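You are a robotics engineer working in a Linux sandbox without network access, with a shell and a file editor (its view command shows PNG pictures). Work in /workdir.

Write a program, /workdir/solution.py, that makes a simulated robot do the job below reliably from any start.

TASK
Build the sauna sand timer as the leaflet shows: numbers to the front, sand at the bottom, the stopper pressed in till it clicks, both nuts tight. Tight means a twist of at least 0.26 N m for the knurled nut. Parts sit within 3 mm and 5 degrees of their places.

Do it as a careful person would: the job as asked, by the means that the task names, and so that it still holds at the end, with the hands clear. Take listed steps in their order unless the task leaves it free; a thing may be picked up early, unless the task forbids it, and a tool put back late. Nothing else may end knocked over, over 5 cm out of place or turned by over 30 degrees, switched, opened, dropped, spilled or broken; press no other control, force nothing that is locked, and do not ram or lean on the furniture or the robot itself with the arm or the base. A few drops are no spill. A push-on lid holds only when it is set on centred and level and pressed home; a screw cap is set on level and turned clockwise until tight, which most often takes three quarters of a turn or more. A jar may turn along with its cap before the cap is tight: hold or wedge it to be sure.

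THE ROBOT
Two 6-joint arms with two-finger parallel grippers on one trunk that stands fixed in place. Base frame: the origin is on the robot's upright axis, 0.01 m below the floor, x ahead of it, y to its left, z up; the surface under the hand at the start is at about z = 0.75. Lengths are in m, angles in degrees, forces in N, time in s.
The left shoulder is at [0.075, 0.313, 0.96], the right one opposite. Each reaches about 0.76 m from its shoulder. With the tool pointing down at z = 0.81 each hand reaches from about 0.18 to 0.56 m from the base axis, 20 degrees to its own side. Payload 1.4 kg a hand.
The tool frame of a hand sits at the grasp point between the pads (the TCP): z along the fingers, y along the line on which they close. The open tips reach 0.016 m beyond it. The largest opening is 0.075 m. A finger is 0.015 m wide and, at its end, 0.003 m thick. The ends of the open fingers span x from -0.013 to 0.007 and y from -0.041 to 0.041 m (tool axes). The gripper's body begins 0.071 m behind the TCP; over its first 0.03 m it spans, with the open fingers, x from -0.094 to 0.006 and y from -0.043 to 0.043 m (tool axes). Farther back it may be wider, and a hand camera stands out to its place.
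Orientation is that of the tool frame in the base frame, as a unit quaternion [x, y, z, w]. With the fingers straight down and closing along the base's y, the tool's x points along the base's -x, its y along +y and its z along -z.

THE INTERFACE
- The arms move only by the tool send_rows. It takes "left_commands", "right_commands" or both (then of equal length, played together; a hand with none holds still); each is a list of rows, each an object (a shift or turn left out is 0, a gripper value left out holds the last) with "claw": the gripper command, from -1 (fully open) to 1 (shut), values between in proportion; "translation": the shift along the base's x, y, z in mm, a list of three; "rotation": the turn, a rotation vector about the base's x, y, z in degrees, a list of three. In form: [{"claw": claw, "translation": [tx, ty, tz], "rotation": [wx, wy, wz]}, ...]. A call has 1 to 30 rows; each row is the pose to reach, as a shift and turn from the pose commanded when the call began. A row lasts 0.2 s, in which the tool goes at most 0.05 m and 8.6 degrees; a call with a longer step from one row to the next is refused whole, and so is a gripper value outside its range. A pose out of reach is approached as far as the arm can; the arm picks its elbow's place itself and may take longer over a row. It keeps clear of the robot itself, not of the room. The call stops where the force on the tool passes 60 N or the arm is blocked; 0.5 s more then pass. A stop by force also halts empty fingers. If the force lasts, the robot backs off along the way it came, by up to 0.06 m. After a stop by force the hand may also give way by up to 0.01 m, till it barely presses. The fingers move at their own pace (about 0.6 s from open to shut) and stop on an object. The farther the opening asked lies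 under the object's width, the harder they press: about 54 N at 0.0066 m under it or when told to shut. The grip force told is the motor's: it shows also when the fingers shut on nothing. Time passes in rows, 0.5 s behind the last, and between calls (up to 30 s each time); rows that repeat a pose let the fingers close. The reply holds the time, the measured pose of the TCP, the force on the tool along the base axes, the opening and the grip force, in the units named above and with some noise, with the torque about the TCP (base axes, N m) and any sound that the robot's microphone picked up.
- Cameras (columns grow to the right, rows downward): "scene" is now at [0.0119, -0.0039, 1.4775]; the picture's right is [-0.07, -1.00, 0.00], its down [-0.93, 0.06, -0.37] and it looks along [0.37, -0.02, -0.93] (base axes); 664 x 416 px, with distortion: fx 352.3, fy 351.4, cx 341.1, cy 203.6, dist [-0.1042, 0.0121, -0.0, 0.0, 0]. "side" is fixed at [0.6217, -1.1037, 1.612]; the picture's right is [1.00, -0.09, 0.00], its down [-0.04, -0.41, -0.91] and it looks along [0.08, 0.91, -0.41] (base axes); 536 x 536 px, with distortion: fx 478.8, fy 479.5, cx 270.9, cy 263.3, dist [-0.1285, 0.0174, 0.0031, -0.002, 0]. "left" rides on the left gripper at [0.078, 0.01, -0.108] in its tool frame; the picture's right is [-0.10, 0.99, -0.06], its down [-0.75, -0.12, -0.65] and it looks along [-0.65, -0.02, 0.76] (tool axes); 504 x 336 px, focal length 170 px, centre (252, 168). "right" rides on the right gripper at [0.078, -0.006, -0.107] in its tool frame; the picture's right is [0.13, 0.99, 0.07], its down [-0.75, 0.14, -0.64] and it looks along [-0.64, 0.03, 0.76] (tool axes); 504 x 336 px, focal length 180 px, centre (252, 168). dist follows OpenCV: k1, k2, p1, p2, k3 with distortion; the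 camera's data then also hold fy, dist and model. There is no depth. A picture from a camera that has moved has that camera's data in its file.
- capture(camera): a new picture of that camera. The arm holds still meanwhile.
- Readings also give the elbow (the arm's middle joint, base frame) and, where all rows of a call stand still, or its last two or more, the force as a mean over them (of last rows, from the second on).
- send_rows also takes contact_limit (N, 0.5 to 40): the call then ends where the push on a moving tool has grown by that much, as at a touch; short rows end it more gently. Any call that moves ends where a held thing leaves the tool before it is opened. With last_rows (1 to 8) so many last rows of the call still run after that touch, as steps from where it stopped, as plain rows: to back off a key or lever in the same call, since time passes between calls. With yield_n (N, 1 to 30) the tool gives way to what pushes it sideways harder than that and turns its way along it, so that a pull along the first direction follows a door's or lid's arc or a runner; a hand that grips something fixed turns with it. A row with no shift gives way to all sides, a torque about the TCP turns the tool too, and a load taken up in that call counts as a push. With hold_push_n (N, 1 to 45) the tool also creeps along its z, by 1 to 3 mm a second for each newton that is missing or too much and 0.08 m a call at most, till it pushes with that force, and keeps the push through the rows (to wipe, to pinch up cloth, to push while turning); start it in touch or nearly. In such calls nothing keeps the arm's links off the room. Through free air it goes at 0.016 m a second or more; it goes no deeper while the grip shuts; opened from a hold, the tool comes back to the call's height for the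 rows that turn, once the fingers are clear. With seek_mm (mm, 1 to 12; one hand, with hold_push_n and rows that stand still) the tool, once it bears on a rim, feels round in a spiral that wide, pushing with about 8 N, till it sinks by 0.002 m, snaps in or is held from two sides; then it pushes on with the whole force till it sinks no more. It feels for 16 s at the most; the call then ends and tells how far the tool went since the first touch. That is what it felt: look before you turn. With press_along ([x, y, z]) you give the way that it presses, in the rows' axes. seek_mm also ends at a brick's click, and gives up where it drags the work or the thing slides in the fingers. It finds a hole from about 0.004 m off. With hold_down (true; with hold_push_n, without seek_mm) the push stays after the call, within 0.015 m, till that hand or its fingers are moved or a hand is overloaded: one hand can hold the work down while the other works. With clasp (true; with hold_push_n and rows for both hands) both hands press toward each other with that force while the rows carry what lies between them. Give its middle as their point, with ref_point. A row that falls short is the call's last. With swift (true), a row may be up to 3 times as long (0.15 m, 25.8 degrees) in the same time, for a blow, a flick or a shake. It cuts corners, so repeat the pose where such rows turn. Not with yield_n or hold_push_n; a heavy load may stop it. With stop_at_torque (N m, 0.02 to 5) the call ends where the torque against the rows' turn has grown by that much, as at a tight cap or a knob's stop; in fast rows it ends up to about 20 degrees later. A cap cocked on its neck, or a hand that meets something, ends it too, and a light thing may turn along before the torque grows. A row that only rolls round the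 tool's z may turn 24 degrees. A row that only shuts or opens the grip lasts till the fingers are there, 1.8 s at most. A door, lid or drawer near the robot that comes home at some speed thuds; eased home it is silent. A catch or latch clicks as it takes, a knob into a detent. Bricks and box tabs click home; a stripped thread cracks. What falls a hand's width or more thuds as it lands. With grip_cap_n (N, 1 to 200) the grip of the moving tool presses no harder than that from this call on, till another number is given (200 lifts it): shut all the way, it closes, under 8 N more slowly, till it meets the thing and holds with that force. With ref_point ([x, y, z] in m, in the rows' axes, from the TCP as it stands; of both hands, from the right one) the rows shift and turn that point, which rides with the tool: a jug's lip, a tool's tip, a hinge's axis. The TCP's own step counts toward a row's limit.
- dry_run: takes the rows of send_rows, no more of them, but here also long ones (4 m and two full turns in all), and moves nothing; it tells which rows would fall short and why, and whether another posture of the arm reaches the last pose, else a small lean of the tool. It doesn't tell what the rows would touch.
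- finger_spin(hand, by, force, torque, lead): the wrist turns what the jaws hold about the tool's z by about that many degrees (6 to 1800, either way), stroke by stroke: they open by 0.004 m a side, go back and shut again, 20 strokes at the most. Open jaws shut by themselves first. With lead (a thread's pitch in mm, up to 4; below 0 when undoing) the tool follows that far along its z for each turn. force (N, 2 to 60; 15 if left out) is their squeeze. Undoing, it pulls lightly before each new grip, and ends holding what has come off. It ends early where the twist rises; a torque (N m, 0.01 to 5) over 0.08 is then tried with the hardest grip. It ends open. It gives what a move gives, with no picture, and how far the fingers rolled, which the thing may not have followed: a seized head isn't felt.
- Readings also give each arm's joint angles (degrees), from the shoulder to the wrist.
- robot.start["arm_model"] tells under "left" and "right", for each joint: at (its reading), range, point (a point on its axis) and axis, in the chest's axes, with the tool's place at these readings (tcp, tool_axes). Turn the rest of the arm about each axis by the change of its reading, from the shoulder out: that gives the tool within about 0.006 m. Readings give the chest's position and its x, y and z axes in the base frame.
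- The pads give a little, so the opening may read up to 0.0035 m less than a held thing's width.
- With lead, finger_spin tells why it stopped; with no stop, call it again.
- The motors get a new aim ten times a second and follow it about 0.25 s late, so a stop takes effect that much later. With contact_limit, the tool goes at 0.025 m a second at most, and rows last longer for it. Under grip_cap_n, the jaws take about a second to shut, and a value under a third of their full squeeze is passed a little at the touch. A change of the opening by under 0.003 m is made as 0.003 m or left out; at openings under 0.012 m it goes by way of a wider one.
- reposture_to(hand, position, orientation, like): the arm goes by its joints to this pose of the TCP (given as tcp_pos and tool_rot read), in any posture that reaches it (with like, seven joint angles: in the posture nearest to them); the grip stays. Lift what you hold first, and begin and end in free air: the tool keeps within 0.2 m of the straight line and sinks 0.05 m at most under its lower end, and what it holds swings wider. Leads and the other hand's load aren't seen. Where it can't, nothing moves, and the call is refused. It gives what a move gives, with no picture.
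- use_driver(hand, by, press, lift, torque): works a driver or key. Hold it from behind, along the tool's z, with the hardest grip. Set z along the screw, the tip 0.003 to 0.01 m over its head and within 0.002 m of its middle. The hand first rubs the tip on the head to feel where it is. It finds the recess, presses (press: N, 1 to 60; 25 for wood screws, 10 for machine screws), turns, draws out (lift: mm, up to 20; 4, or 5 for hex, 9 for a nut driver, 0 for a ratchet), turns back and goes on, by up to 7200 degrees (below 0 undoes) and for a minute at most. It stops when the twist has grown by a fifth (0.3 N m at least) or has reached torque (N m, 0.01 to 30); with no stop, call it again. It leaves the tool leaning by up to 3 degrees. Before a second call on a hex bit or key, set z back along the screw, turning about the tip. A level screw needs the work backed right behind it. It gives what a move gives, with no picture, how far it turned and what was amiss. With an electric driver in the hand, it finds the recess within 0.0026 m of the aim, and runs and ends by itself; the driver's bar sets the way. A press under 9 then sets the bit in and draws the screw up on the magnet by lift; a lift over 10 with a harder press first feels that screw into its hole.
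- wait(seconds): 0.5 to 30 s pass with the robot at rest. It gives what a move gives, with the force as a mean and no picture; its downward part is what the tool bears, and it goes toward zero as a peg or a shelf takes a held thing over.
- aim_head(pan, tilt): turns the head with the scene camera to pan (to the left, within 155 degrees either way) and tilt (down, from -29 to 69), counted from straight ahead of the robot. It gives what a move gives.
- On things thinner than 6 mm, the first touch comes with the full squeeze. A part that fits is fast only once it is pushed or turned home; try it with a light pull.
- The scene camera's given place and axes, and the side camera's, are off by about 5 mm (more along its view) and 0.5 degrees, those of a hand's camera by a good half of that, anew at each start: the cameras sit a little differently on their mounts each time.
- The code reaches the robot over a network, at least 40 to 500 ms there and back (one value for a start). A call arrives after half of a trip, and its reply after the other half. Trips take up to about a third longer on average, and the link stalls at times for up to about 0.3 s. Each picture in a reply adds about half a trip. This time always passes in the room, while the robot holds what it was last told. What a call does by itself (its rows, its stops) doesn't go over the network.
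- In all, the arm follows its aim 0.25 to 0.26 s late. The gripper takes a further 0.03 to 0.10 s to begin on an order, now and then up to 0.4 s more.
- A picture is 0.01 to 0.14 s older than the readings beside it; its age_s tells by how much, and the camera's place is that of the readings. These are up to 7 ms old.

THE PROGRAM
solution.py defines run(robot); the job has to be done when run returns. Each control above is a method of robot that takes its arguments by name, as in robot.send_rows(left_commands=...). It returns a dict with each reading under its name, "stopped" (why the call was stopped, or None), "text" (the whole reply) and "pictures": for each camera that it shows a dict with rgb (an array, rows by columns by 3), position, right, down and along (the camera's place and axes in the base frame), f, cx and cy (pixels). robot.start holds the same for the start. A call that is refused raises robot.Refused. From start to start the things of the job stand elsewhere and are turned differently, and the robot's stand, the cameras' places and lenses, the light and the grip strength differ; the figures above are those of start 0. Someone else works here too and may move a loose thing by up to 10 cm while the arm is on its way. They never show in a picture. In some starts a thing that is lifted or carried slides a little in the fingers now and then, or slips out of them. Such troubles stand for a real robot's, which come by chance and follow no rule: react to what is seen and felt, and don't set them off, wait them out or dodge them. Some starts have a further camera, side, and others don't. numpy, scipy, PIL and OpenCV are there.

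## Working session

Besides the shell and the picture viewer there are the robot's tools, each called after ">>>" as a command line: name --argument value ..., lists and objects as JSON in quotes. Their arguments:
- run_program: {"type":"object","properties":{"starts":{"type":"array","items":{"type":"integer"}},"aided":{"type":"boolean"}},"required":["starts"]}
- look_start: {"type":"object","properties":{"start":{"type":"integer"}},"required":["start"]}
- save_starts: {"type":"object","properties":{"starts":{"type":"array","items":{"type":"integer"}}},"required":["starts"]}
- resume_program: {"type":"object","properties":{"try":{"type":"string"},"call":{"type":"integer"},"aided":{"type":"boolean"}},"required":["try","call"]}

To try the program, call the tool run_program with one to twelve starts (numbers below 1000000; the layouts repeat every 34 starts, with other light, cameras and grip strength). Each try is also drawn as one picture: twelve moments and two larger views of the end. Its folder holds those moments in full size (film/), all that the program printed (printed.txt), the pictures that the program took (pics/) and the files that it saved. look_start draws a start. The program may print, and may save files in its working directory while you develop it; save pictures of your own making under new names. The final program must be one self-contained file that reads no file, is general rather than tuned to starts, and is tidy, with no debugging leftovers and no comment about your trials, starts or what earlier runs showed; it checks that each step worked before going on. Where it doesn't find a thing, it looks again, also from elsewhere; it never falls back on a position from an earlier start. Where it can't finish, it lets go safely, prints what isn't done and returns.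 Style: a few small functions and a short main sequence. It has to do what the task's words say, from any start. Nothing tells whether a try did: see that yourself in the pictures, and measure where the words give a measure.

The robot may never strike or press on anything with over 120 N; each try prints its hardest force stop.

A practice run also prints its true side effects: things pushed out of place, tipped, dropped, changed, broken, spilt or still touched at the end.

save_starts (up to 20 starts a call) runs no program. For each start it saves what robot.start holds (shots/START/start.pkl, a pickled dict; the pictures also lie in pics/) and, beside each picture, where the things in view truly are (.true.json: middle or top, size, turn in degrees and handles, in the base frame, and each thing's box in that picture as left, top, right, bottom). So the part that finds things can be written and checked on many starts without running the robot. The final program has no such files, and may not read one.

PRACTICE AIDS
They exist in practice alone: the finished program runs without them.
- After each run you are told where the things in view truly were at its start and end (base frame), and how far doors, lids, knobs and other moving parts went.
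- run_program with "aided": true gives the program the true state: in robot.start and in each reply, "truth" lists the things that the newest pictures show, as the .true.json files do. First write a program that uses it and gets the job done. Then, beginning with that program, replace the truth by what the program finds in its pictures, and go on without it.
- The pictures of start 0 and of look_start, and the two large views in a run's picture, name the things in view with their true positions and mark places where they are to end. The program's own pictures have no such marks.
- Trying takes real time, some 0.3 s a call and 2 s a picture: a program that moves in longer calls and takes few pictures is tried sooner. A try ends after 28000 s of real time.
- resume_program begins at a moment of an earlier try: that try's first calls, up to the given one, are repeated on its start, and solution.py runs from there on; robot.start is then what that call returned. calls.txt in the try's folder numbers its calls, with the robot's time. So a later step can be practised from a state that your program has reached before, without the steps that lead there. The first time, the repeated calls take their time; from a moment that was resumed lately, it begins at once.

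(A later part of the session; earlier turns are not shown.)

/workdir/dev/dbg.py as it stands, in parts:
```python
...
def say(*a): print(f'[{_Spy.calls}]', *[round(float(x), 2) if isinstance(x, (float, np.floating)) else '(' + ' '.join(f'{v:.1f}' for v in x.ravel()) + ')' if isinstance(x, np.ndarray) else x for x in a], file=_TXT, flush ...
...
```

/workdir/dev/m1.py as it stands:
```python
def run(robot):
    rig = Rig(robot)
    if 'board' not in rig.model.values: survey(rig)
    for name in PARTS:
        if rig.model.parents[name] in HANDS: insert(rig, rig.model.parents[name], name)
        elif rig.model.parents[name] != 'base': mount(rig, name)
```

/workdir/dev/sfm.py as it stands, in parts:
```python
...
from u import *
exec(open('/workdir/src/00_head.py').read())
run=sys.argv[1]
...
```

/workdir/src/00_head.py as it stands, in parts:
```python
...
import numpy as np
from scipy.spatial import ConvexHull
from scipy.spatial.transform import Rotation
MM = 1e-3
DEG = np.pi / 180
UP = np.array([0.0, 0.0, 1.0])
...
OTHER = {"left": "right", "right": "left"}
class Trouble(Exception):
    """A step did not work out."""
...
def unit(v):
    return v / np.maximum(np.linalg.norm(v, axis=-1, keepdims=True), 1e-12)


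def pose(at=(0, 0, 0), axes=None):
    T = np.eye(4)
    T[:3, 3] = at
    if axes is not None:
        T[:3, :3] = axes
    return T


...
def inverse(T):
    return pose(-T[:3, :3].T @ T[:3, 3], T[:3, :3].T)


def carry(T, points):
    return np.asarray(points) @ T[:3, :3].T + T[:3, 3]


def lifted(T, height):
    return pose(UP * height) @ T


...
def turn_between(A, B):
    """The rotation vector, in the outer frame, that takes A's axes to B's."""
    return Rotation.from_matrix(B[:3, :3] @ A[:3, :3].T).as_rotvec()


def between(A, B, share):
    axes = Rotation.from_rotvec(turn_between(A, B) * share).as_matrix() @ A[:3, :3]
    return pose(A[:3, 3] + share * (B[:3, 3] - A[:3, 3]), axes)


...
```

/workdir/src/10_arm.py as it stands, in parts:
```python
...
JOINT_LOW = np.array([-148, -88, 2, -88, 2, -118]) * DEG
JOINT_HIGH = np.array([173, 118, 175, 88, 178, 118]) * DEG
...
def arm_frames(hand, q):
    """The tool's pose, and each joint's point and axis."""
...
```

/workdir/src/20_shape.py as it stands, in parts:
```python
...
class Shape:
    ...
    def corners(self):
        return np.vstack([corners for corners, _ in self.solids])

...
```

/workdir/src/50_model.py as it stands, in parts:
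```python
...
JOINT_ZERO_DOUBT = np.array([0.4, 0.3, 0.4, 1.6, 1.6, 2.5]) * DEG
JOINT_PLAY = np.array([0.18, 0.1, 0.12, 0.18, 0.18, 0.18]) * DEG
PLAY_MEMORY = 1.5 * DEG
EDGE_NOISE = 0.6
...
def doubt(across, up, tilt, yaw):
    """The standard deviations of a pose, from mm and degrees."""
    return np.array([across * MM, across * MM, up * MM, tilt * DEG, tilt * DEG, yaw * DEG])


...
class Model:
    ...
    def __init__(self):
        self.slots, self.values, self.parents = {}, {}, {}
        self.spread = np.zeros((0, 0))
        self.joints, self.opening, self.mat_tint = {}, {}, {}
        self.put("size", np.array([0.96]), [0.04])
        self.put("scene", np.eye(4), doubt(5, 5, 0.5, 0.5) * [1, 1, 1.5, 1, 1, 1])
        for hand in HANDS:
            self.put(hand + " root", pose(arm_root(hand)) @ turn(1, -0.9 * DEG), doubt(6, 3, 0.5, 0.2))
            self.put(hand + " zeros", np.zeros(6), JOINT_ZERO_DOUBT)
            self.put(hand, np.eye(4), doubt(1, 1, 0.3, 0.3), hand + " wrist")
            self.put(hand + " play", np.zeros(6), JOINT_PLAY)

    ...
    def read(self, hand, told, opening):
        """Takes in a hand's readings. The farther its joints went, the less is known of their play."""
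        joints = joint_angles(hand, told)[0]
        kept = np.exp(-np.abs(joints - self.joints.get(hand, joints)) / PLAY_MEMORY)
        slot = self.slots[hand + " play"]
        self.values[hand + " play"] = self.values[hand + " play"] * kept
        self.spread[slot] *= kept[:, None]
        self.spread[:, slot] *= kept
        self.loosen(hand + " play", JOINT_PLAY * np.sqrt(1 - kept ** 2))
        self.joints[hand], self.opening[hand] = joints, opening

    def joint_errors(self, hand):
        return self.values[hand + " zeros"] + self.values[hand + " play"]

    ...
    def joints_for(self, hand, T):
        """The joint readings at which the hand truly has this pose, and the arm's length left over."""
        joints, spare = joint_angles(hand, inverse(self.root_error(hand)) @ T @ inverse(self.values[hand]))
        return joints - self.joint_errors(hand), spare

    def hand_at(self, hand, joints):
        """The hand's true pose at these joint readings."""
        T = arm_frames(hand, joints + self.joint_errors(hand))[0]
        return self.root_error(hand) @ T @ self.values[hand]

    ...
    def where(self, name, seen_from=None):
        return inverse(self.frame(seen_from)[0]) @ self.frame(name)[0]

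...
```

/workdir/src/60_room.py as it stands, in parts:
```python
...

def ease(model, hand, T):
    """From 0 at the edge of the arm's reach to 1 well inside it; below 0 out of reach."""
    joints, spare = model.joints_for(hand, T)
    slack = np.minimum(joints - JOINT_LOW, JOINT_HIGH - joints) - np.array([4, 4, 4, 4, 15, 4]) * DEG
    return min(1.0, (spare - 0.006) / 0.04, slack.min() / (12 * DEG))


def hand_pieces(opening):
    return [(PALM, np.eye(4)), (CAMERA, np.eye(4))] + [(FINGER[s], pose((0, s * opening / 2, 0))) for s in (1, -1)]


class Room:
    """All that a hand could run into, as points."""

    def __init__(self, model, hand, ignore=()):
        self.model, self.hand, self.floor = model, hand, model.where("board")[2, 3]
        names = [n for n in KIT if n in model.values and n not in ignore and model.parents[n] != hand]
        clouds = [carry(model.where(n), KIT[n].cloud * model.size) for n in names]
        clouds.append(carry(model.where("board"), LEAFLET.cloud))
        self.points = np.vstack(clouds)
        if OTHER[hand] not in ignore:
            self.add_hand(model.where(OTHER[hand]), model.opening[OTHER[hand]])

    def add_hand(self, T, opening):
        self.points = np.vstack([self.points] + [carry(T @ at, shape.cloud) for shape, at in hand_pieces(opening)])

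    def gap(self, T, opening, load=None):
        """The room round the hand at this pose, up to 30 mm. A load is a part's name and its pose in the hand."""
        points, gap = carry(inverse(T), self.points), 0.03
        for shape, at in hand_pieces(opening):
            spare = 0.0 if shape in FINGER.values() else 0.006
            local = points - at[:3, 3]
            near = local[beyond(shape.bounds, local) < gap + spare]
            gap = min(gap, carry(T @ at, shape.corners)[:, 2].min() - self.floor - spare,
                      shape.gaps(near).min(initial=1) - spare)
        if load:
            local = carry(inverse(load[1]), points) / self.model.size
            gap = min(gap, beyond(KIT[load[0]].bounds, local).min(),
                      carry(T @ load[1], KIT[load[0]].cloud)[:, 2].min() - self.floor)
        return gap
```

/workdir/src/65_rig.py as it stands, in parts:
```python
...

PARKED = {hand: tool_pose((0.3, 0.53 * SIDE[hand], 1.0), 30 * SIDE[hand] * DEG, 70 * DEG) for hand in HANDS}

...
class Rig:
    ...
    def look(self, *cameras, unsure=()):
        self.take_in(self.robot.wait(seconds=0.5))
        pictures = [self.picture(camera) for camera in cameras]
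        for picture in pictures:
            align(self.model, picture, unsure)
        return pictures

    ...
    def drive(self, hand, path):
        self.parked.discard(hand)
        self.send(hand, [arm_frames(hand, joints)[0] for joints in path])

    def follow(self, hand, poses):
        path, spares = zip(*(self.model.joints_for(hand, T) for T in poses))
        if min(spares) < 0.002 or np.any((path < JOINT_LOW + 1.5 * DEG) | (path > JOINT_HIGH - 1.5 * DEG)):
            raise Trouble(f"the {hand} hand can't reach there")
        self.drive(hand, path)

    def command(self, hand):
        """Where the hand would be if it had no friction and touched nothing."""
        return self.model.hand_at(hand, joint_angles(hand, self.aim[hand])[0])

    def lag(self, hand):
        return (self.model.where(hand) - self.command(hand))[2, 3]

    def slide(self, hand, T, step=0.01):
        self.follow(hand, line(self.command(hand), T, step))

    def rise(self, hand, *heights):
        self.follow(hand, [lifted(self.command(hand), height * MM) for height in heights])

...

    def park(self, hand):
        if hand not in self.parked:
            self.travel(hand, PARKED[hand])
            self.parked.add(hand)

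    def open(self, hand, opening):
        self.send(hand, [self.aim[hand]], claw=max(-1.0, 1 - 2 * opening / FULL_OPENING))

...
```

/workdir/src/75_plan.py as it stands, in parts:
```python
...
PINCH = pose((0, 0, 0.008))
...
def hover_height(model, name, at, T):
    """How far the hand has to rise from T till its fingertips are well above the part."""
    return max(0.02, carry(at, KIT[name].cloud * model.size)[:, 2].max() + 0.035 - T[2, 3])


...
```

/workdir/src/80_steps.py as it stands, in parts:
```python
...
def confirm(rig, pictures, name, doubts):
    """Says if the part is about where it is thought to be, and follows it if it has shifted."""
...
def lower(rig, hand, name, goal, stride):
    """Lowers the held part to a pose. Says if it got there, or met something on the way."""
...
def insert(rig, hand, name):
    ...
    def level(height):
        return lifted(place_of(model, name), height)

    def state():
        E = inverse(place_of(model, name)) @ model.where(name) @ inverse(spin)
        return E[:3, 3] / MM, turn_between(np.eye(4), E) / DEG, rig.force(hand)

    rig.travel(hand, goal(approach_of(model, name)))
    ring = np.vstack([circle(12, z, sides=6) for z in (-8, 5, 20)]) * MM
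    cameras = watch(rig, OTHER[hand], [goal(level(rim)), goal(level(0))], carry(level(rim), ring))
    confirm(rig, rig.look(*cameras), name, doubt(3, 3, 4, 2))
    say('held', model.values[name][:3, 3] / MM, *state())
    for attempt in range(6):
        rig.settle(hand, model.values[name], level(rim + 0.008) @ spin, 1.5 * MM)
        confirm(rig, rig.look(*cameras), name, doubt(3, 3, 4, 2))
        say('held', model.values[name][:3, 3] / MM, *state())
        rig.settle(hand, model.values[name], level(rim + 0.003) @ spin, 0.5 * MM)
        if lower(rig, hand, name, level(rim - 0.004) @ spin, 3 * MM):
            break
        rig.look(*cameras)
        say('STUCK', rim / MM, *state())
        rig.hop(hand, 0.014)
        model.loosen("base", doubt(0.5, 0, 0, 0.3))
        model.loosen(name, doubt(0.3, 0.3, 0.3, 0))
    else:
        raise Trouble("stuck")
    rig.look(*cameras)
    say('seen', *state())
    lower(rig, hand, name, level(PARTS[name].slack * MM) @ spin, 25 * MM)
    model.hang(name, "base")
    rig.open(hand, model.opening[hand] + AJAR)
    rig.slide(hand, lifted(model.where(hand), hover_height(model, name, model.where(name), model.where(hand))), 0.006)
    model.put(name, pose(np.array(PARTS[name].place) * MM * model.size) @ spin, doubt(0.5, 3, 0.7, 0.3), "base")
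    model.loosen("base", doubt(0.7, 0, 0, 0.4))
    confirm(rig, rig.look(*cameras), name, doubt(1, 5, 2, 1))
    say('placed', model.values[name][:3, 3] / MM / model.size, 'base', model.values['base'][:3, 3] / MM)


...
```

View /workdir/runs/018_start29/film/11_469s.png

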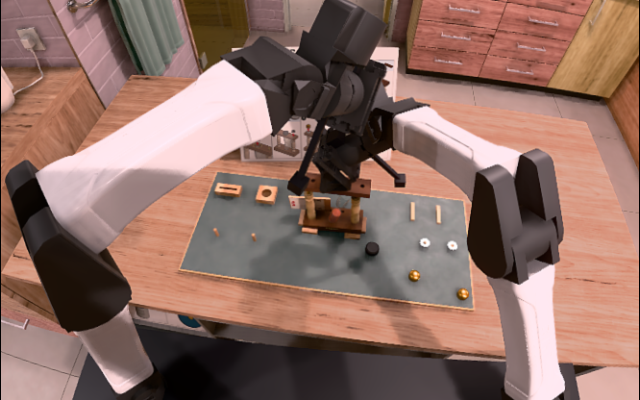

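```bash
cd /workdir; python - <<'E'
def sub(p,*pairs):
    s=open(p).read()
    for a,b in zip(pairs[::2],pairs[1::2]):
        assert a in s,(p,a); s=s.replace(a,b)
    open(p,'w').write(s)
sub('src/00_head.py','import ConvexHull','import ConvexHull, KDTree')
sub('src/50_model.py','JOINT_PLAY = np.array([0.18, 0.1, 0.12, 0.18, 0.18, 0.18]) * DEG\n','JOINT_PLAY = np.array([0.15, 0.1, 0.12, 0.18, 0.18, 0.18]) * DEG\nBACKLASH = np.array([0.15, 0, 0, 0, 0.05, 0.05]) * DEG\n',
 'self.joints, self.opening, self.mat_tint = {}, {}, {}','self.joints, self.backlash, self.opening, self.mat_tint = {}, {}, {}, {}',
 '''        kept = np.exp(-np.abs(joints - self.joints.get(hand, joints)) / PLAY_MEMORY)
''','''        moved = joints - self.joints.get(hand, joints)
        self.backlash[hand] = (self.backlash.get(hand, 0) - moved).clip(-BACKLASH, BACKLASH)
        kept = np.exp(-np.abs(moved) / PLAY_MEMORY)
''','self.values[hand + " zeros"] + self.values[hand + " play"]','self.values[hand + " zeros"] + self.values[hand + " play"] + self.backlash[hand]')
sub('src/60_room.py','''class Room:''','''def bones(model, hand, T):
    """Points along the middle of the forearm and wrist."""
    elbow, forearm_end, wrist = arm_frames(hand, model.joints_for(hand, T)[0])[1][2:5]
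    return np.vstack([np.linspace(elbow, forearm_end, 9), np.linspace(forearm_end, wrist, 4)])


class Room:''',
'''        self.points = np.vstack([self.points] + [carry(T @ at, shape.cloud) for shape, at in hand_pieces(opening)])
''','''        skin = bones(self.model, OTHER[self.hand], T)[:, None] + np.vstack([np.eye(3), -np.eye(3)]) * ARM_RADIUS
        self.points = np.vstack([self.points, *skin, *(carry(T @ at, s.cloud) for s, at in hand_pieces(opening))])
        self.tree = KDTree(self.points)
''','''        self.points = np.vstack(clouds)
''','''        self.points = np.vstack(clouds)
        self.tree = KDTree(self.points)
''','''        points, gap = carry(inverse(T), self.points), 0.03
''','''        points = carry(inverse(T), self.points)
        gap = min(0.03, self.tree.query(bones(self.model, self.hand, T), distance_upper_bound=0.1)[0].min() - ARM_RADIUS)
''','''def ease(''','''ARM_RADIUS = 0.05


def ease(''')
p='src/65_rig.py'; s=open(p).read()
a=s.index("    def rise("); b=s.index("    def park(")
s=s[:a]+'''    def corrected(self, hand, tip, shift, twist):
        """The command that shifts a frame which rides with the hand, and turns the hand about it."""
        start = self.command(hand) @ tip
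        return pose(start[:3, 3] + shift, Rotation.from_rotvec(twist).as_matrix() @ start[:3, :3]) @ inverse(tip)

    def nudge(self, hand, tip, shift, twist=(0, 0, 0)):
        start, end = self.command(hand), self.corrected(hand, tip, shift, twist)
        shares = np.linspace(0, 1, 2 + int(np.sqrt(np.linalg.norm(shift) / (0.7 * MM))))[1:]
        self.follow(hand, [between(start, end, np.sin(share * np.pi / 2)) for share in shares] + [end])

    def hop(self, hand, tip, shift, twist=(0, 0, 0)):
        """Shifts by way of a higher point, so that the joints' friction is as on a steady way down."""
        end = self.corrected(hand, tip, shift, twist)
        start, low, high = (self.model.joints_for(hand, T)[0] for T in (self.command(hand), end, lifted(end, 0.012)))
        top = high + np.tanh((high - low) / (0.35 * DEG)) * FRICTION_BAND
        path = [start + top - low, (start - low) / 2 + top, top, (top + high) / 2]
        path += [low + share * (high - low) for share in (0.95, 0.7, 0.47, 0.3, 0.17, 0.07, 0, 0)]
        self.follow(hand, [self.model.hand_at(hand, joints) for joints in path])

    def settle(self, hand, tip, goal, within=1.2 * MM):
        """Brings a frame that rides with the hand down onto a pose, in ever smaller steps.

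        Friction lets the arm run true only while none of its big joints turns back, so the last
        corrections are made outward as it sinks, and sideways by the wrist alone.
        """
        for count in range(20):
            now = self.model.where(hand) @ tip
            miss, twist = (goal - now)[:3, 3], turn_between(now, goal)
            _, points, axes = arm_frames(hand, self.model.joints[hand])
            outward, swing = np.cross(axes[1], UP), np.cross(axes[4], now[:3, 3] - points[4])
            out, aside = np.linalg.solve(np.column_stack([outward, unit(swing)])[:2], miss[:2])
            drop = (0.3 * MM - 0.55 * miss[2]) * (miss[2] < -1 * MM)
            say('   settle', out / MM, aside / MM, miss[2] / MM, twist / DEG, self.lag(hand) / MM)
            if miss[2] > 2.5 * MM or abs(out) > 1.5 * within + 0.7 * drop or abs(aside) > 3 * MM + drop:
                self.hop(hand, tip, miss + 5 * MM * UP, twist)
            elif drop > 5 * MM:
                self.nudge(hand, tip, np.append(0.7 * miss[:2], -drop), 0.7 * twist)
            elif drop or abs(aside) > within:
                angle = np.sign(aside) * max(0.7 * abs(aside), 0.6 * MM) / np.linalg.norm(swing)
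                angle *= abs(aside) > 0.7 * within
                shift = np.clip(0.7 * out, -0.35 * drop, 0.35 * drop) * outward + angle * swing - drop * UP
                self.nudge(hand, tip, shift, angle * axes[4])
            else:
                return count == 0

    def route(self, hand, T, height):
        """A way through the joints to a pose, that rises to a height in between and eases round its corners."""
        stops, path = [self.model.joints[hand]], []
        for end in (self.model.where(hand), T):
            joints = self.model.joints_for(hand, lifted(end, max(0, height - end[2, 3])))[0]
            stops.append(joints.clip(JOINT_LOW + np.array([4, 4, 30, 4, 4, 4]) * DEG, JOINT_HIGH - 4 * DEG))
        stops.append(self.model.joints_for(hand, T)[0])
        for a, b in zip(stops, stops[1:]):
            A, B = arm_frames(hand, a)[0], arm_frames(hand, b)[0]
            length = max(np.linalg.norm((B - A)[:3, 3]) / 0.03, np.abs(b - a).max() / (7 * DEG))
            shares = (1 - np.cos(np.linspace(0, np.pi, int(length + 2 * min(1, length) + 1.99))[1:])) / 2
            path += [a + share * (b - a) for share in shares]
        return path or stops[-1:]

    def travel(self, hand, T):
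        """Goes to a pose by the lowest way that keeps clear of everything."""
        model, room, load = self.model, Room(self.model, hand), self.load(hand)

        def gap(at):
            return room.gap(lifted(at, -SAG), model.opening[hand], load)

        ends, routes = [(end[:3, 3], gap(end)) for end in (model.where(hand), T)], []
        for height in room.floor + np.arange(0.05, 0.4, 0.04):
            path = self.route(hand, T, height)
            steps = np.linspace([model.joints[hand]] + path[:-1], path, 3, endpoint=False).reshape(-1, 6)
            poses = [model.hand_at(hand, joints) for joints in steps]
            gaps = np.array([gap(at) for at in poses])
            wanted = [min(0.022, *(least - 0.003 + 0.3 * np.linalg.norm(at[:3, 3] - end) for end, least in ends))
                      for at in poses]
            if gaps.min() > min(0.006, *(least - 0.003 for _, least in ends)):
                routes.append((np.maximum(wanted - gaps, 0).sum(), path))
                if routes[-1][0] < 0.003:
                    break
        if not routes:
            raise Trouble(f"the {hand} hand has no clear way")
        self.drive(hand, min(routes, key=lambda route: route[0])[1])

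'''+s[b:]
s=s.replace('PARKED = {','SAG = 0.006\nFRICTION_BAND = np.array([0, 2.0, 1.3, 1.3, 0, 0]) * DEG\nPARKED = {')
open(p,'w').write(s)
p='src/80_steps.py'; s=open(p).read()
a=s.index("        rig.settle(hand, model.values[name], level(rim + 0.008)"); b=s.index('        if lower(')
s=s[:a]+'''        rig.settle(hand, model.values[name], level(rim + 0.010) @ spin, 1.5 * MM)
        for height in (0.005, 0.003, 0.003, 0.003):
            confirm(rig, rig.look(*cameras), name, doubt(3, 3, 4, 2))
            say('held', model.values[name][:3, 3] / MM, *state())
            if rig.settle(hand, model.values[name], level(rim + height) @ spin, 0.5 * MM) and height < 0.004:
                break
'''+s[b:]
s=s.replace("rig.hop(hand, 0.014)","rig.hop(hand, PINCH, 0.02 * UP)")
s=s.replace("rig.slide(hand, lifted(model.where(hand), hover_height(model, name, model.where(name), model.where(hand))), 0.006)","rig.slide(hand, lifted(model.where(hand), 0.01 + hover_height(model, name, model.where(name), model.where(hand))), 0.006)")
open(p,'w').write(s)
E
python dev/build.py dev/m1.py
```

```text
(no output)
```

>>> run_program --starts '[28,29]' --aided true

```text
start 28: the program ran to its end; ended at 574 s after 293 calls; force stops 0; side effects: timer bar is still touched; picture: runs/019_start28/film.png
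truly, at the start (base frame, m): minute scale middle [0.522, 0.269, 0.808], turned -91.0 degrees; sand glass middle [0.517, 0.164, 0.813], turned -154.0 degrees; spindle middle [0.4, 0.273, 0.804], turned -122.0 degrees; spindle middle [0.384, 0.189, 0.804], turned -145.0 degrees; timer crossbar middle [0.499, -0.237, 0.77], turned 105.0 degrees; timer washer middle [0.414, -0.243, 0.766], turned -67.0 degrees; timer washer middle [0.41, -0.308, 0.766], turned 87.0 degrees; rubber stopper middle [0.353, -0.109, 0.767], turned 134.0 degrees; knurled nut middle [0.34, -0.256, 0.764], turned -21.0 degrees; knurled nut middle [0.306, -0.313, 0.764], turned -179.0 degrees; timer base middle [0.455, -0.015, 0.826], turned -93.0 degrees; sand timer kit board middle [0.423, -0.014, 0.764], turned -93.0 degrees
truly, at the end (base frame, m): minute scale middle [0.474, -0.016, 0.814], turned -93.0 degrees; sand glass middle [0.452, -0.016, 0.819], turned -169.0 degrees; spindle middle [0.454, 0.038, 0.823], turned -149.0 degrees; spindle middle [0.449, -0.069, 0.823], turned -159.0 degrees; timer crossbar middle [0.455, -0.02, 0.915], turned -94.0 degrees; timer washer middle [0.414, -0.243, 0.766], turned -67.0 degrees; timer washer middle [0.41, -0.308, 0.766], turned 87.0 degrees; rubber stopper middle [0.353, -0.109, 0.767], turned 134.0 degrees; knurled nut middle [0.34, -0.256, 0.764], turned -21.0 degrees; knurled nut middle [0.306, -0.313, 0.764], turned -179.0 degrees; timer base middle [0.455, -0.015, 0.826], turned -93.0 degrees; sand timer kit board middle [0.423, -0.014, 0.764], turned -93.0 degrees; timer leaflet middle [0.758, 0.007, 0.877], turned -95.0 degrees; sauna pail kit board middle [0.418, -0.013, 0.488], turned -93.0 degrees
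   self.drive(hand, min(routes, key=lambda route: route[0])[1])
    ~~~~~~~~~~^^^^^^^^^^^^^^^^^^^^^^^^^^^^^^^^^^^^^^^^^^^^^^^^^^
  File "solution.py", line 966, in drive
    self.send(hand, [arm_frames(hand, joints)[0] for joints in path])
    ~~~~~~~~~^^^^^^^^^^^^^^^^^^^^^^^^^^^^^^^^^^^^^^^^^^^^^^^^^^^^^^^^
  File "solution.py", line 1432, in _s
    snap('send'); return _send(self, *a, **k)
                         ~~~~~^^^^^^^^^^^^^^^
  File "solution.py", line 962, in send
    raise Trouble(self.reply["stopped"] or f"the {hand} hand fell short")
<run_path>.Trouble: the left hand fell short

start 29: the program ran to its end; ended at 311 s after 245 calls; force stops 0; side effects: timer scale is still touched; picture: runs/019_start29/film.png
truly, at the start (base frame, m): minute scale middle [0.56, 0.296, 0.799], turned -93.0 degrees; sand glass middle [0.553, 0.194, 0.804], turned 150.0 degrees; spindle middle [0.422, 0.316, 0.794], turned 42.0 degrees; spindle middle [0.404, 0.207, 0.794], turned 136.0 degrees; timer crossbar middle [0.545, -0.206, 0.762], turned -60.0 degrees; timer washer middle [0.447, -0.202, 0.757], turned -79.0 degrees; timer washer middle [0.445, -0.268, 0.757], turned 115.0 degrees; rubber stopper middle [0.418, -0.076, 0.759], turned 150.0 degrees; knurled nut middle [0.362, -0.173, 0.756], turned -134.0 degrees; knurled nut middle [0.326, -0.28, 0.756], turned 142.0 degrees; timer base middle [0.49, 0.02, 0.816], turned -93.0 degrees; sand timer kit board middle [0.46, 0.022, 0.756], turned -93.0 degrees
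truly, at the end (base frame, m): minute scale middle [0.509, 0.02, 0.828], turned -90.0 degrees; sand glass middle [0.553, 0.194, 0.804], turned 150.0 degrees; spindle middle [0.422, 0.315, 0.794], turned 42.0 degrees; spindle middle [0.404, 0.207, 0.794], turned 136.0 degrees; timer crossbar middle [0.545, -0.206, 0.762], turned -60.0 degrees; timer washer middle [0.447, -0.202, 0.757], turned -79.0 degrees; timer washer middle [0.445, -0.268, 0.757], turned 115.0 degrees; rubber stopper middle [0.418, -0.076, 0.759], turned 150.0 degrees; knurled nut middle [0.362, -0.173, 0.756], turned -134.0 degrees; knurled nut middle [0.326, -0.28, 0.756], turned 142.0 degrees; timer base middle [0.49, 0.02, 0.816], turned -93.0 degrees; sand timer kit board middle [0.46, 0.022, 0.756], turned -93.0 degrees; timer leaflet middle [0.788, 0.091, 0.869], turned -84.0 degrees; pail handle middle [0.349, -0.199, 0.491], turned -93.0 degrees; sauna pail kit board middle [0.455, 0.022, 0.48], turned -93.0 degrees; dowel cap middle [0.349, -0.006, 0.487], turned -93.0 degrees
line 1458, in run
    try: _run(_Spy(robot))
         ~~~~^^^^^^^^^^^^^
  File "solution.py", line 1404, in run
    elif rig.model.parents[name] != 'base': mount(rig, name)
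                                            ~~~~~^^^^^^^^^^^
  File "solution.py", line 1448, in f
    try: r = g(*a, **k)
             ~^^^^^^^^^
  File "solution.py", line 1395, in mount
    insert(rig, hand, name)
    ~~~~~~^^^^^^^^^^^^^^^^^
  File "solution.py", line 1448, in f
    try: r = g(*a, **k)
             ~^^^^^^^^^
  File "solution.py", line 1379, in insert
    raise Trouble("stuck")
<run_path>.Trouble: stuck
```

```bash
cd /workdir; cat > dev/brief.sh <<'E'
for s in "$@"; do d=$(ls -d /workdir/runs/*_start$s | tail -1); echo == $d; grep -v -e locate -e confirm -e sight -e settle -e 'lower' -e ' off ' -e '> watch' -e '> take' -e held -e '^ ' -e calibrate -e '> insert' -e width -e '^$' $d/log.txt | cut -c1-170 ; done
E
sh dev/brief.sh 28 29
```

```text
== /workdir/runs/019_start28
[0] > survey
[16] > mount scale
[97] seen (-0.3 0.1 7.6) (-0.1 -0.0 -0.4) (-0.6 1.4 0.1)
[104] placed (0.2 20.3 5.9) base (0.2 31.7 0.0)
[104] > mount glass
[156] seen (0.2 -0.3 8.1) (0.1 -0.0 -0.3) (0.0 0.0 0.3)
[163] placed (0.4 -1.9 7.8) base (-0.2 31.8 0.0)
[163] > mount spindle 1
[206] seen (-0.7 -0.8 115.8) (0.1 -0.1 0.2) (1.9 -1.2 0.1)
[213] placed (56.3 -2.6 20.1) base (0.2 31.6 0.0)
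[213] > mount spindle 2
[263] seen (0.2 -0.1 116.6) (8.1 -4.7 0.5) (-0.3 0.3 0.5)
[269] placed (-55.6 -2.7 20.2) base (0.4 31.5 0.0)
[269] > mount crossbar
[293] TEXT ['left hand out of reach, approached as far as the arm can: row 19 (row 19: the arm would meet the other arm; short by 0.01 m and 1.0 degrees)']
[293] ! watch left the left hand fell short
[293] ! insert right crossbar the left hand fell short
[293] ! mount crossbar the left hand fell short
[293] Traceback (most recent call last):
<run_path>.Trouble: the left hand fell short
[293] cpu 37
== /workdir/runs/019_start29
[0] > survey
[16] > mount scale
[70] STUCK 11.2 (2.4 4.2 11.7) (1.1 -0.8 0.0) (-0.8 -0.2 1.1)
[143] STUCK 11.2 (0.3 0.3 10.0) (0.3 -0.0 -0.3) (-1.1 -0.2 4.2)
[172] STUCK 11.2 (0.3 0.1 10.3) (0.1 0.1 -0.2) (-1.1 -1.0 3.7)
[197] STUCK 11.2 (0.7 0.4 10.6) (0.2 -0.1 0.1) (-0.8 -0.3 4.0)
[222] STUCK 11.2 (0.5 0.3 10.5) (0.2 -0.4 0.3) (-1.5 -0.4 5.6)
[244] STUCK 11.2 (0.5 0.4 10.2) (0.1 -0.1 -0.1) (-1.8 -0.5 5.9)
[245] ! insert left scale stuck
[245] ! mount scale stuck
[245] Traceback (most recent call last):
<run_path>.Trouble: stuck
[245] cpu 23
```

```bash
cd /workdir && ls && wc -l src/*.py dev/*.py && cat src/00_head.py src/10_arm.py src/20_shape.py src/30_kit.py
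```

```text
dev
old
pics
runs
shots
solution.py
src
start0
summ.py
summ2.py
    87 src/00_head.py
    50 src/10_arm.py
   112 src/20_shape.py
    91 src/30_kit.py
    86 src/40_picture.py
   270 src/50_model.py
   142 src/55_find.py
    57 src/60_room.py
   182 src/65_rig.py
    52 src/70_survey.py
   149 src/75_plan.py
   119 src/80_steps.py
    14 dev/a5.py
     7 dev/a5b.py
    15 dev/build.py
    73 dev/cal.py
    38 dev/cal2.py
    54 dev/dbg.py
     7 dev/err.py
    32 dev/fing.py
    56 dev/fing2.py
    13 dev/gaps.py
    42 dev/geom.py
    17 dev/jerr.py
    46 dev/jerr2.py
    26 dev/kin.py
    15 dev/kp.py
    31 dev/lib.py
     6 dev/m1.py
    29 dev/m2.py
    16 dev/mont.py
    32 dev/pnp.py
     8 dev/reach.py
    15 dev/rect.py
    61 dev/sfm.py
    13 dev/show.py
    11 dev/t_bar.py
    26 dev/t_board.py
    30 dev/t_find.py
    20 dev/t_plan.py
    36 dev/u.py
    33 dev/x1.py
    28 dev/x2.py
    58 dev/x3.py
    17 dev/x4.py
    21 dev/x5.py
    53 dev/xlib.py
    15 dev/zoom.py
  2411 total
"""Builds the sauna sand timer: scale, glass, spindles, crossbar, stopper, washers, nuts.

The arms' readings are some degrees off, so the program keeps a model of the kit and of
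these errors, and fits it to the edges in every picture. Each part is looked at before it
is taken, in the hand above its place, and again after it is let go.
"""
import copy
import itertools
from collections import namedtuple
from functools import cached_property

import cv2
import numpy as np
from scipy.spatial import ConvexHull, KDTree
from scipy.spatial.transform import Rotation

MM = 1e-3
DEG = np.pi / 180
UP = np.array([0.0, 0.0, 1.0])
HANDS = ("left", "right")
SIDE = {"left": 1, "right": -1}
OTHER = {"left": "right", "right": "left"}


class Trouble(Exception):
    """A step did not work out."""


# ---------------------------------------------------------------- poses

def unit(v):
    return v / np.maximum(np.linalg.norm(v, axis=-1, keepdims=True), 1e-12)


def pose(at=(0, 0, 0), axes=None):
    T = np.eye(4)
    T[:3, 3] = at
    if axes is not None:
        T[:3, :3] = axes
    return T


def turn(axis, angle):
    """The pose that turns about the x (0), y (1) or z (2) axis."""
    T = np.eye(4)
    i, j = (axis + 1) % 3, (axis + 2) % 3
    T[i, i] = T[j, j] = np.cos(angle)
    T[j, i] = np.sin(angle)
    T[i, j] = -T[j, i]
    return T


def inverse(T):
    return pose(-T[:3, :3].T @ T[:3, 3], T[:3, :3].T)


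def carry(T, points):
    return np.asarray(points) @ T[:3, :3].T + T[:3, 3]


def lifted(T, height):
    return pose(UP * height) @ T


def from_step(step):
    return pose(step[:3], Rotation.from_rotvec(step[3:]).as_matrix())


def turn_between(A, B):
    """The rotation vector, in the outer frame, that takes A's axes to B's."""
    return Rotation.from_matrix(B[:3, :3] @ A[:3, :3].T).as_rotvec()


def between(A, B, share):
    axes = Rotation.from_rotvec(turn_between(A, B) * share).as_matrix() @ A[:3, :3]
    return pose(A[:3, 3] + share * (B[:3, 3] - A[:3, 3]), axes)


def heading(T):
    return np.arctan2(T[1, 0], T[0, 0])


def tool_pose(at, yaw, pitch):
    """A tool that points along the yaw and `pitch` below level, its fingers side by side."""
    return pose(at) @ turn(2, yaw) @ turn(1, np.pi / 2 + pitch)


# ---------------------------------------------------------------- the arms' geometry

JOINT_LOW = np.array([-148, -88, 2, -88, 2, -118]) * DEG
JOINT_HIGH = np.array([173, 118, 175, 88, 178, 118]) * DEG
SHOULDER_OUT, UPPER_ARM, FOREARM, ELBOW_RISE, WRIST = 0.02, 0.264, 0.245, 0.06, 0.074
WRIST_TO_TCP = np.array([0.044, 0.0, 0.1663])
FULL_OPENING = 0.075


def arm_root(hand):
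    return np.array([0.06, 0.3 * SIDE[hand], 0.96])


def arm_frames(hand, q):
    """The tool's pose, and each joint's point and axis."""
    s = SIDE[hand]
    links = ((arm_root(hand), 2, -s, 0), ((SHOULDER_OUT, 0, 0), 1, 1, 0),
             ((0, 0, UPPER_ARM), 1, 1, np.pi / 2), ((FOREARM, 0, ELBOW_RISE), 1, 1, 0),
             ((WRIST, 0, 0), 2, s, np.pi / 2), ((0, 0, 0), 0, -s, 0))
    T, points, axes = np.eye(4), [], []
    for angle, (offset, axis, sign, zero) in zip(q, links):
        T = T @ pose(offset) @ turn(axis, sign * (angle - zero))
        points.append(T[:3, 3])
        axes.append(sign * T[:3, axis])
    return T @ turn(1, np.pi / 2) @ pose(WRIST_TO_TCP), np.array(points), np.array(axes)


def corner_angle(a, b, opposite):
    return np.arccos(max(-1, min(1, (a * a + b * b - opposite * opposite) / (2 * a * b))))


def joint_angles(hand, T):
    """The joint angles for a tool pose, and how much of the arm's length is left over."""
    s, z = SIDE[hand], T[:3, 2]
    wrist = carry(T, -WRIST_TO_TCP) - arm_root(hand)
    swing = np.arctan2(wrist[1], wrist[0])
    ahead, beside = turn(2, swing)[:3, :2].T
    pitch = np.arctan2(-z[2], z @ ahead)
    lean = np.arcsin(np.clip(z @ beside, -1, 1))
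    out = wrist @ ahead - SHOULDER_OUT - WRIST * np.cos(pitch)
    rise = wrist[2] + WRIST * np.sin(pitch)
    a, b, d = UPPER_ARM, np.hypot(FOREARM, ELBOW_RISE), np.hypot(out, rise)
    shoulder = np.arctan2(out, rise) - corner_angle(a, d, b)
    elbow = np.pi - corner_angle(a, b, d) + np.arctan2(ELBOW_RISE, FOREARM)
    y = (turn(2, swing) @ turn(1, pitch) @ turn(2, lean))[:3, :3].T @ T[:3, 1]
    q = [-s * swing, shoulder, elbow, pitch - shoulder - elbow + np.pi / 2,
         np.pi / 2 + s * lean, -s * np.arctan2(y[2], y[1])]
    return np.array(q), a + b - d


# ---------------------------------------------------------------- shapes

class Shape:
    """A rigid thing as points on its edges and as convex solids. Sizes are given in mm."""

    def __init__(self, spacing=2.0):
        self.spacing = spacing
        self.points, self.runs, self.faces = np.zeros((0, 3)), np.zeros((0, 3)), np.zeros((0, 2, 3))
        self.sharp = np.zeros(0, bool)
        self.solids = []

    def edges(self, starts, ends, faces, sharp=True, spacing=None):
        starts, ends = np.asarray(starts, float), np.asarray(ends, float)
        lengths = np.linalg.norm(ends - starts, axis=1)
        counts = np.maximum(1, np.round(lengths / (spacing or self.spacing))).astype(int)
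        edge = np.repeat(np.arange(len(starts)), counts)
        runs = (ends - starts)[edge] / counts[edge, None]
        steps = np.concatenate([np.arange(n) + 0.5 for n in counts])
        self.points = np.vstack([self.points, (starts[edge] + runs * steps[:, None]) * MM])
        self.runs = np.vstack([self.runs, runs * MM])
        self.faces = np.vstack([self.faces, np.broadcast_to(faces, (len(starts), 2, 3))[edge]])
        self.sharp = np.append(self.sharp, np.full(len(edge), sharp))
        return self

    def solid(self, corners):
        hull = ConvexHull(np.asarray(corners) * MM)
        self.solids.append((hull.points[hull.vertices], np.unique(hull.equations.round(6), axis=0)))
        return self

    def hull(self, corners, sharp=True, spacing=None):
        hull = ConvexHull(corners)
        ends, faces = [], []
        for i, neighbours in enumerate(hull.neighbors):
            for corner, j in enumerate(neighbours):
                pair = hull.equations[[i, j], :3]
                if i < j and pair[0] @ pair[1] < 0.99999:
                    ends.append(hull.points[np.delete(hull.simplices[i], corner)])
                    faces.append(pair)
        ends = np.array(ends)
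        return self.edges(ends[:, 0], ends[:, 1], faces, sharp, spacing).solid(corners)

    def box(self, length, width, low, high, at=(0, 0), spacing=None):
        return self.hull(np.vstack([oblong(length, width, z, at) for z in (low, high)]), True, spacing)

    def outline(self, corners, spacing=None):
        """The rim of a hole or patch on a face that looks up."""
        return self.edges(corners, np.roll(corners, -1, 0), [UP, UP], True, spacing)

    def turned(self, profile, at=(0, 0), sides=32, opaque=True):
        """A body of revolution from (radius, height) pairs, foot first."""
        rings = [circle(r, z, at, sides) for r, z in profile]
        outward = unit(circle(1, 0, sides=sides) + np.roll(circle(1, 0, sides=sides), -1, 0))
        slopes = unit(np.diff([(0, profile[0][1]), *profile, (0, profile[-1][1])], axis=0))
        normals = [outward * dz - UP * dr for dr, dz in slopes]
        for i, ring in enumerate(rings):
            self.edges(ring, np.roll(ring, -1, 0), np.stack(normals[i:i + 2], 1),
                       slopes[i] @ slopes[i + 1] < 0.5)
        for low, high, normal in zip(rings, rings[1:], normals[1:]):
            if high[0, 2] > low[0, 2]:
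                self.edges(low, high, np.stack([np.roll(normal, 1, 0), normal], 1), False)
                if opaque:
                    self.solid(np.vstack([low[::2], high[::2]]))
        return self

    def gaps(self, points):
        """How far the points lie outside the solids at least."""
        return np.min([beyond(planes, points) for _, planes in self.solids], 0)

    @cached_property
    def corners(self):
        return np.vstack([corners for corners, _ in self.solids])

    @cached_property
    def bounds(self):
        """The planes of the box round the whole thing."""
        points = np.vstack([self.points, self.corners])
        return np.column_stack([np.vstack([np.eye(3), -np.eye(3)]), np.append(-points.max(0), points.min(0))])

    @cached_property
    def middle(self):
        return (self.points.min(0) + self.points.max(0)) / 2

    @cached_property
    def filling(self):
        """Points inside the solids."""
        step = 2.5 * self.spacing * MM
        lines = [np.linspace(low, high, int((high - low) / step) + 2)[1:-1]
                 for low, high in zip(self.corners.min(0), self.corners.max(0))]
        grid = np.stack(np.meshgrid(*lines), -1).reshape(-1, 3)
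        return grid[self.gaps(grid) < -1.5 * MM]

    @cached_property
    def cloud(self):
        """Points that stand for the whole thing where room is checked."""
        points = np.vstack([self.corners, self.points, self.filling])
        return points[np.unique((points / (2 * self.spacing * MM)).round(), axis=0, return_index=True)[1]]


def beyond(planes, points):
    return (planes[:, :3] @ points.T + planes[:, 3:]).max(0)


def circle(radius, z, at=(0, 0), sides=32):
    a = np.arange(sides) * 2 * np.pi / sides
    return np.column_stack([at[0] + radius * np.cos(a), at[1] + radius * np.sin(a), np.full(sides, z)])


def oblong(length, width, z, at=(0, 0)):
    return np.array([(at[0] + i * length / 2, at[1] + j * width / 2, z)
                     for i, j in ((-1, -1), (1, -1), (1, 1), (-1, 1))])


# ---------------------------------------------------------------- the kit and the hands
# Sizes in mm for a kit of size 1. Each thing's frame sits in the middle of its foot;
# on the board and the base, x runs to the robot's right and y away from it.

RODS = ((-56, -3), (56, -3))
SEAT, SLOT = (0, -3), (0, 20.2)
BASE_TOP, ROD_TOP = 20, 146.4
JIG, GLASS_HOLDER, SCALE_HOLDER = (0, 33.5), (-190, 90.5), (-300, 90.5)
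SPINDLE_PEGS, WASHER_PEGS, RAILS = ((-290, -50), (-190, -50)), ((240, 0), (310, 0)), ((210, 97), (280, 97))


def mirrored(half):
    """A whole profile from its lower half."""
    return half + [(r, 2 * half[-1][1] - z) for r, z in half[-2::-1]]


def board_shape():
    board = Shape(3).outline(oblong(711.4, 311.4, 0))
    for side in (1, -1):
        board.box(12, 46, 0, 8.7, (side * 81.7, JIG[1]))
        for row in (1, -1):
            board.box(40, 12, 0, 8.7, (side * 55, JIG[1] + row * 37.7))
    for spindle_peg, washer_peg, rail in zip(SPINDLE_PEGS, WASHER_PEGS, RAILS):
        board.turned([(3.6, 0), (3.6, 30)], spindle_peg, 16).turned([(7, 0), (7, 8)], washer_peg, 16)
        board.box(10, 60, 0, 8, rail)
    return board.box(50, 50, 0, 15.9, GLASS_HOLDER).box(70, 30, 0, 15.8, SCALE_HOLDER)


def base_shape():
    base = Shape(1.5).box(150, 62, 0, BASE_TOP)
    for rod in RODS:
        base.turned([(3.95, BASE_TOP), (3.95, ROD_TOP - 2.6), (3.1, ROD_TOP)], rod, 24)
    return base.outline(circle(13.55, BASE_TOP, SEAT)).outline(oblong(50.9, 6, BASE_TOP, SLOT))


def crossbar_shape():
    crossbar = Shape(1.5).box(150, 44, 0, 14).outline(circle(13.9, 14)).outline(circle(19.2, 14))
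    for x, _ in RODS:
        crossbar.outline(circle(4.6, 14, (x, 0)))
    return crossbar


def finger_shape(side):
    finger, mirror = Shape(), np.array([1, side, 1])
    for line in ([(7.3, 0, 14), (7.3, 1.7, 12.6), (7.1, 6.3, -12.2), (7.9, 12.5, -29.2), (7.8, 20.6, -48.2)],
                 [(10.3, 20, -54.2), (12.6, 18.8, -60.2)],
                 [(-4.6, 0, 15.8), (-18.6, 0, -0.2), (-31.6, 0, -21.2), (-39.9, 0, -34.2)]):
        finger.edges(line[:-1] * mirror, line[1:] * mirror, [(1, 0, 0), (1, 0, 0)])
    finger.solid([(7.3, 0, 14), (7.3, 2, 13), (-4.6, 0, 15.8), (-4.6, 2, 15.8), (-18.6, 0, 0),
                  (7.3, 0, -13), (7.3, 6.5, -13), (-27, 0, -13), (-27, 6.5, -13)] * mirror)
    return finger.solid([(7.3, 0, -11), (7.3, 6, -11), (-25, 0, -11), (-25, 6, -11), (8, 21, -50),
                         (11, 0, -71), (11, 20, -71), (-75, 0, -71), (-75, 24, -71)] * mirror)


def palm_shape():
    palm = Shape(4).box(102, 96, -101, -71, (-44, 0))
    return palm.hull(np.vstack([circle(34, z, (-44, 0), 8) for z in (-100, -200)]))


def camera_shape():
    return Shape(3).box(32, 46, -135, -100, (88, 0)).box(100, 30, -145, -115, (40, 0))


def leaflet_shape():
    """The room in which the leaflet may stand behind the board."""
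    return Shape(8).hull([(x, y, z) for x in (-300, 300) for y, z in ((195, 0), (265, 255), (300, 255), (300, 0))])


SPINDLE = Shape(1.5).turned(mirrored([(10.5, 0), (10.5, 11.8), (8.15, 16.2), (10.44, 21), (8.66, 27.3),
                                      (10.41, 40), (10.5, 50)])).outline(circle(4.4, 100))
WASHER = Shape(1.2).turned([(11.15, 0), (11.15, 4.3)]).outline(circle(4.4, 4.3))
NUT = Shape(1.2).turned([(13, 0), (13, 13), (11.4, 15.4), (5.5, 18)])
KIT = {
    "mat": Shape(3).outline(oblong(711.4, 311.4, 0)),
    "board": board_shape(),
    "base": base_shape(),
    "scale": Shape(1.5).box(50, 5, 0, 106),
    "glass": Shape(1.5).turned([(12.3, 1.5), (12.3, 36.3)])
                       .turned(mirrored([(13, 0), (13, 40.2), (6.7, 52), (2.9, 58)]), opaque=False),
    "spindle 1": SPINDLE, "spindle 2": SPINDLE,
    "crossbar": crossbar_shape(),
    "stopper": Shape(1.5).turned([(12.6, 0), (13.3, 7), (17, 7), (17, 19.8), (13.8, 23)]),
    "washer 1": WASHER, "washer 2": WASHER,
    "nut 1": NUT, "nut 2": NUT,
}
FINGER = {side: finger_shape(side) for side in (1, -1)}
FINGERS = {f"{hand} finger {side}": (hand, side) for hand in HANDS for side in (1, -1)}
PALM, CAMERA, LEAFLET = palm_shape(), camera_shape(), leaflet_shape()
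SHAPES = {**KIT, **{name: FINGER[side] for name, (_, side) in FINGERS.items()}, "left": PALM, "right": PALM}
```

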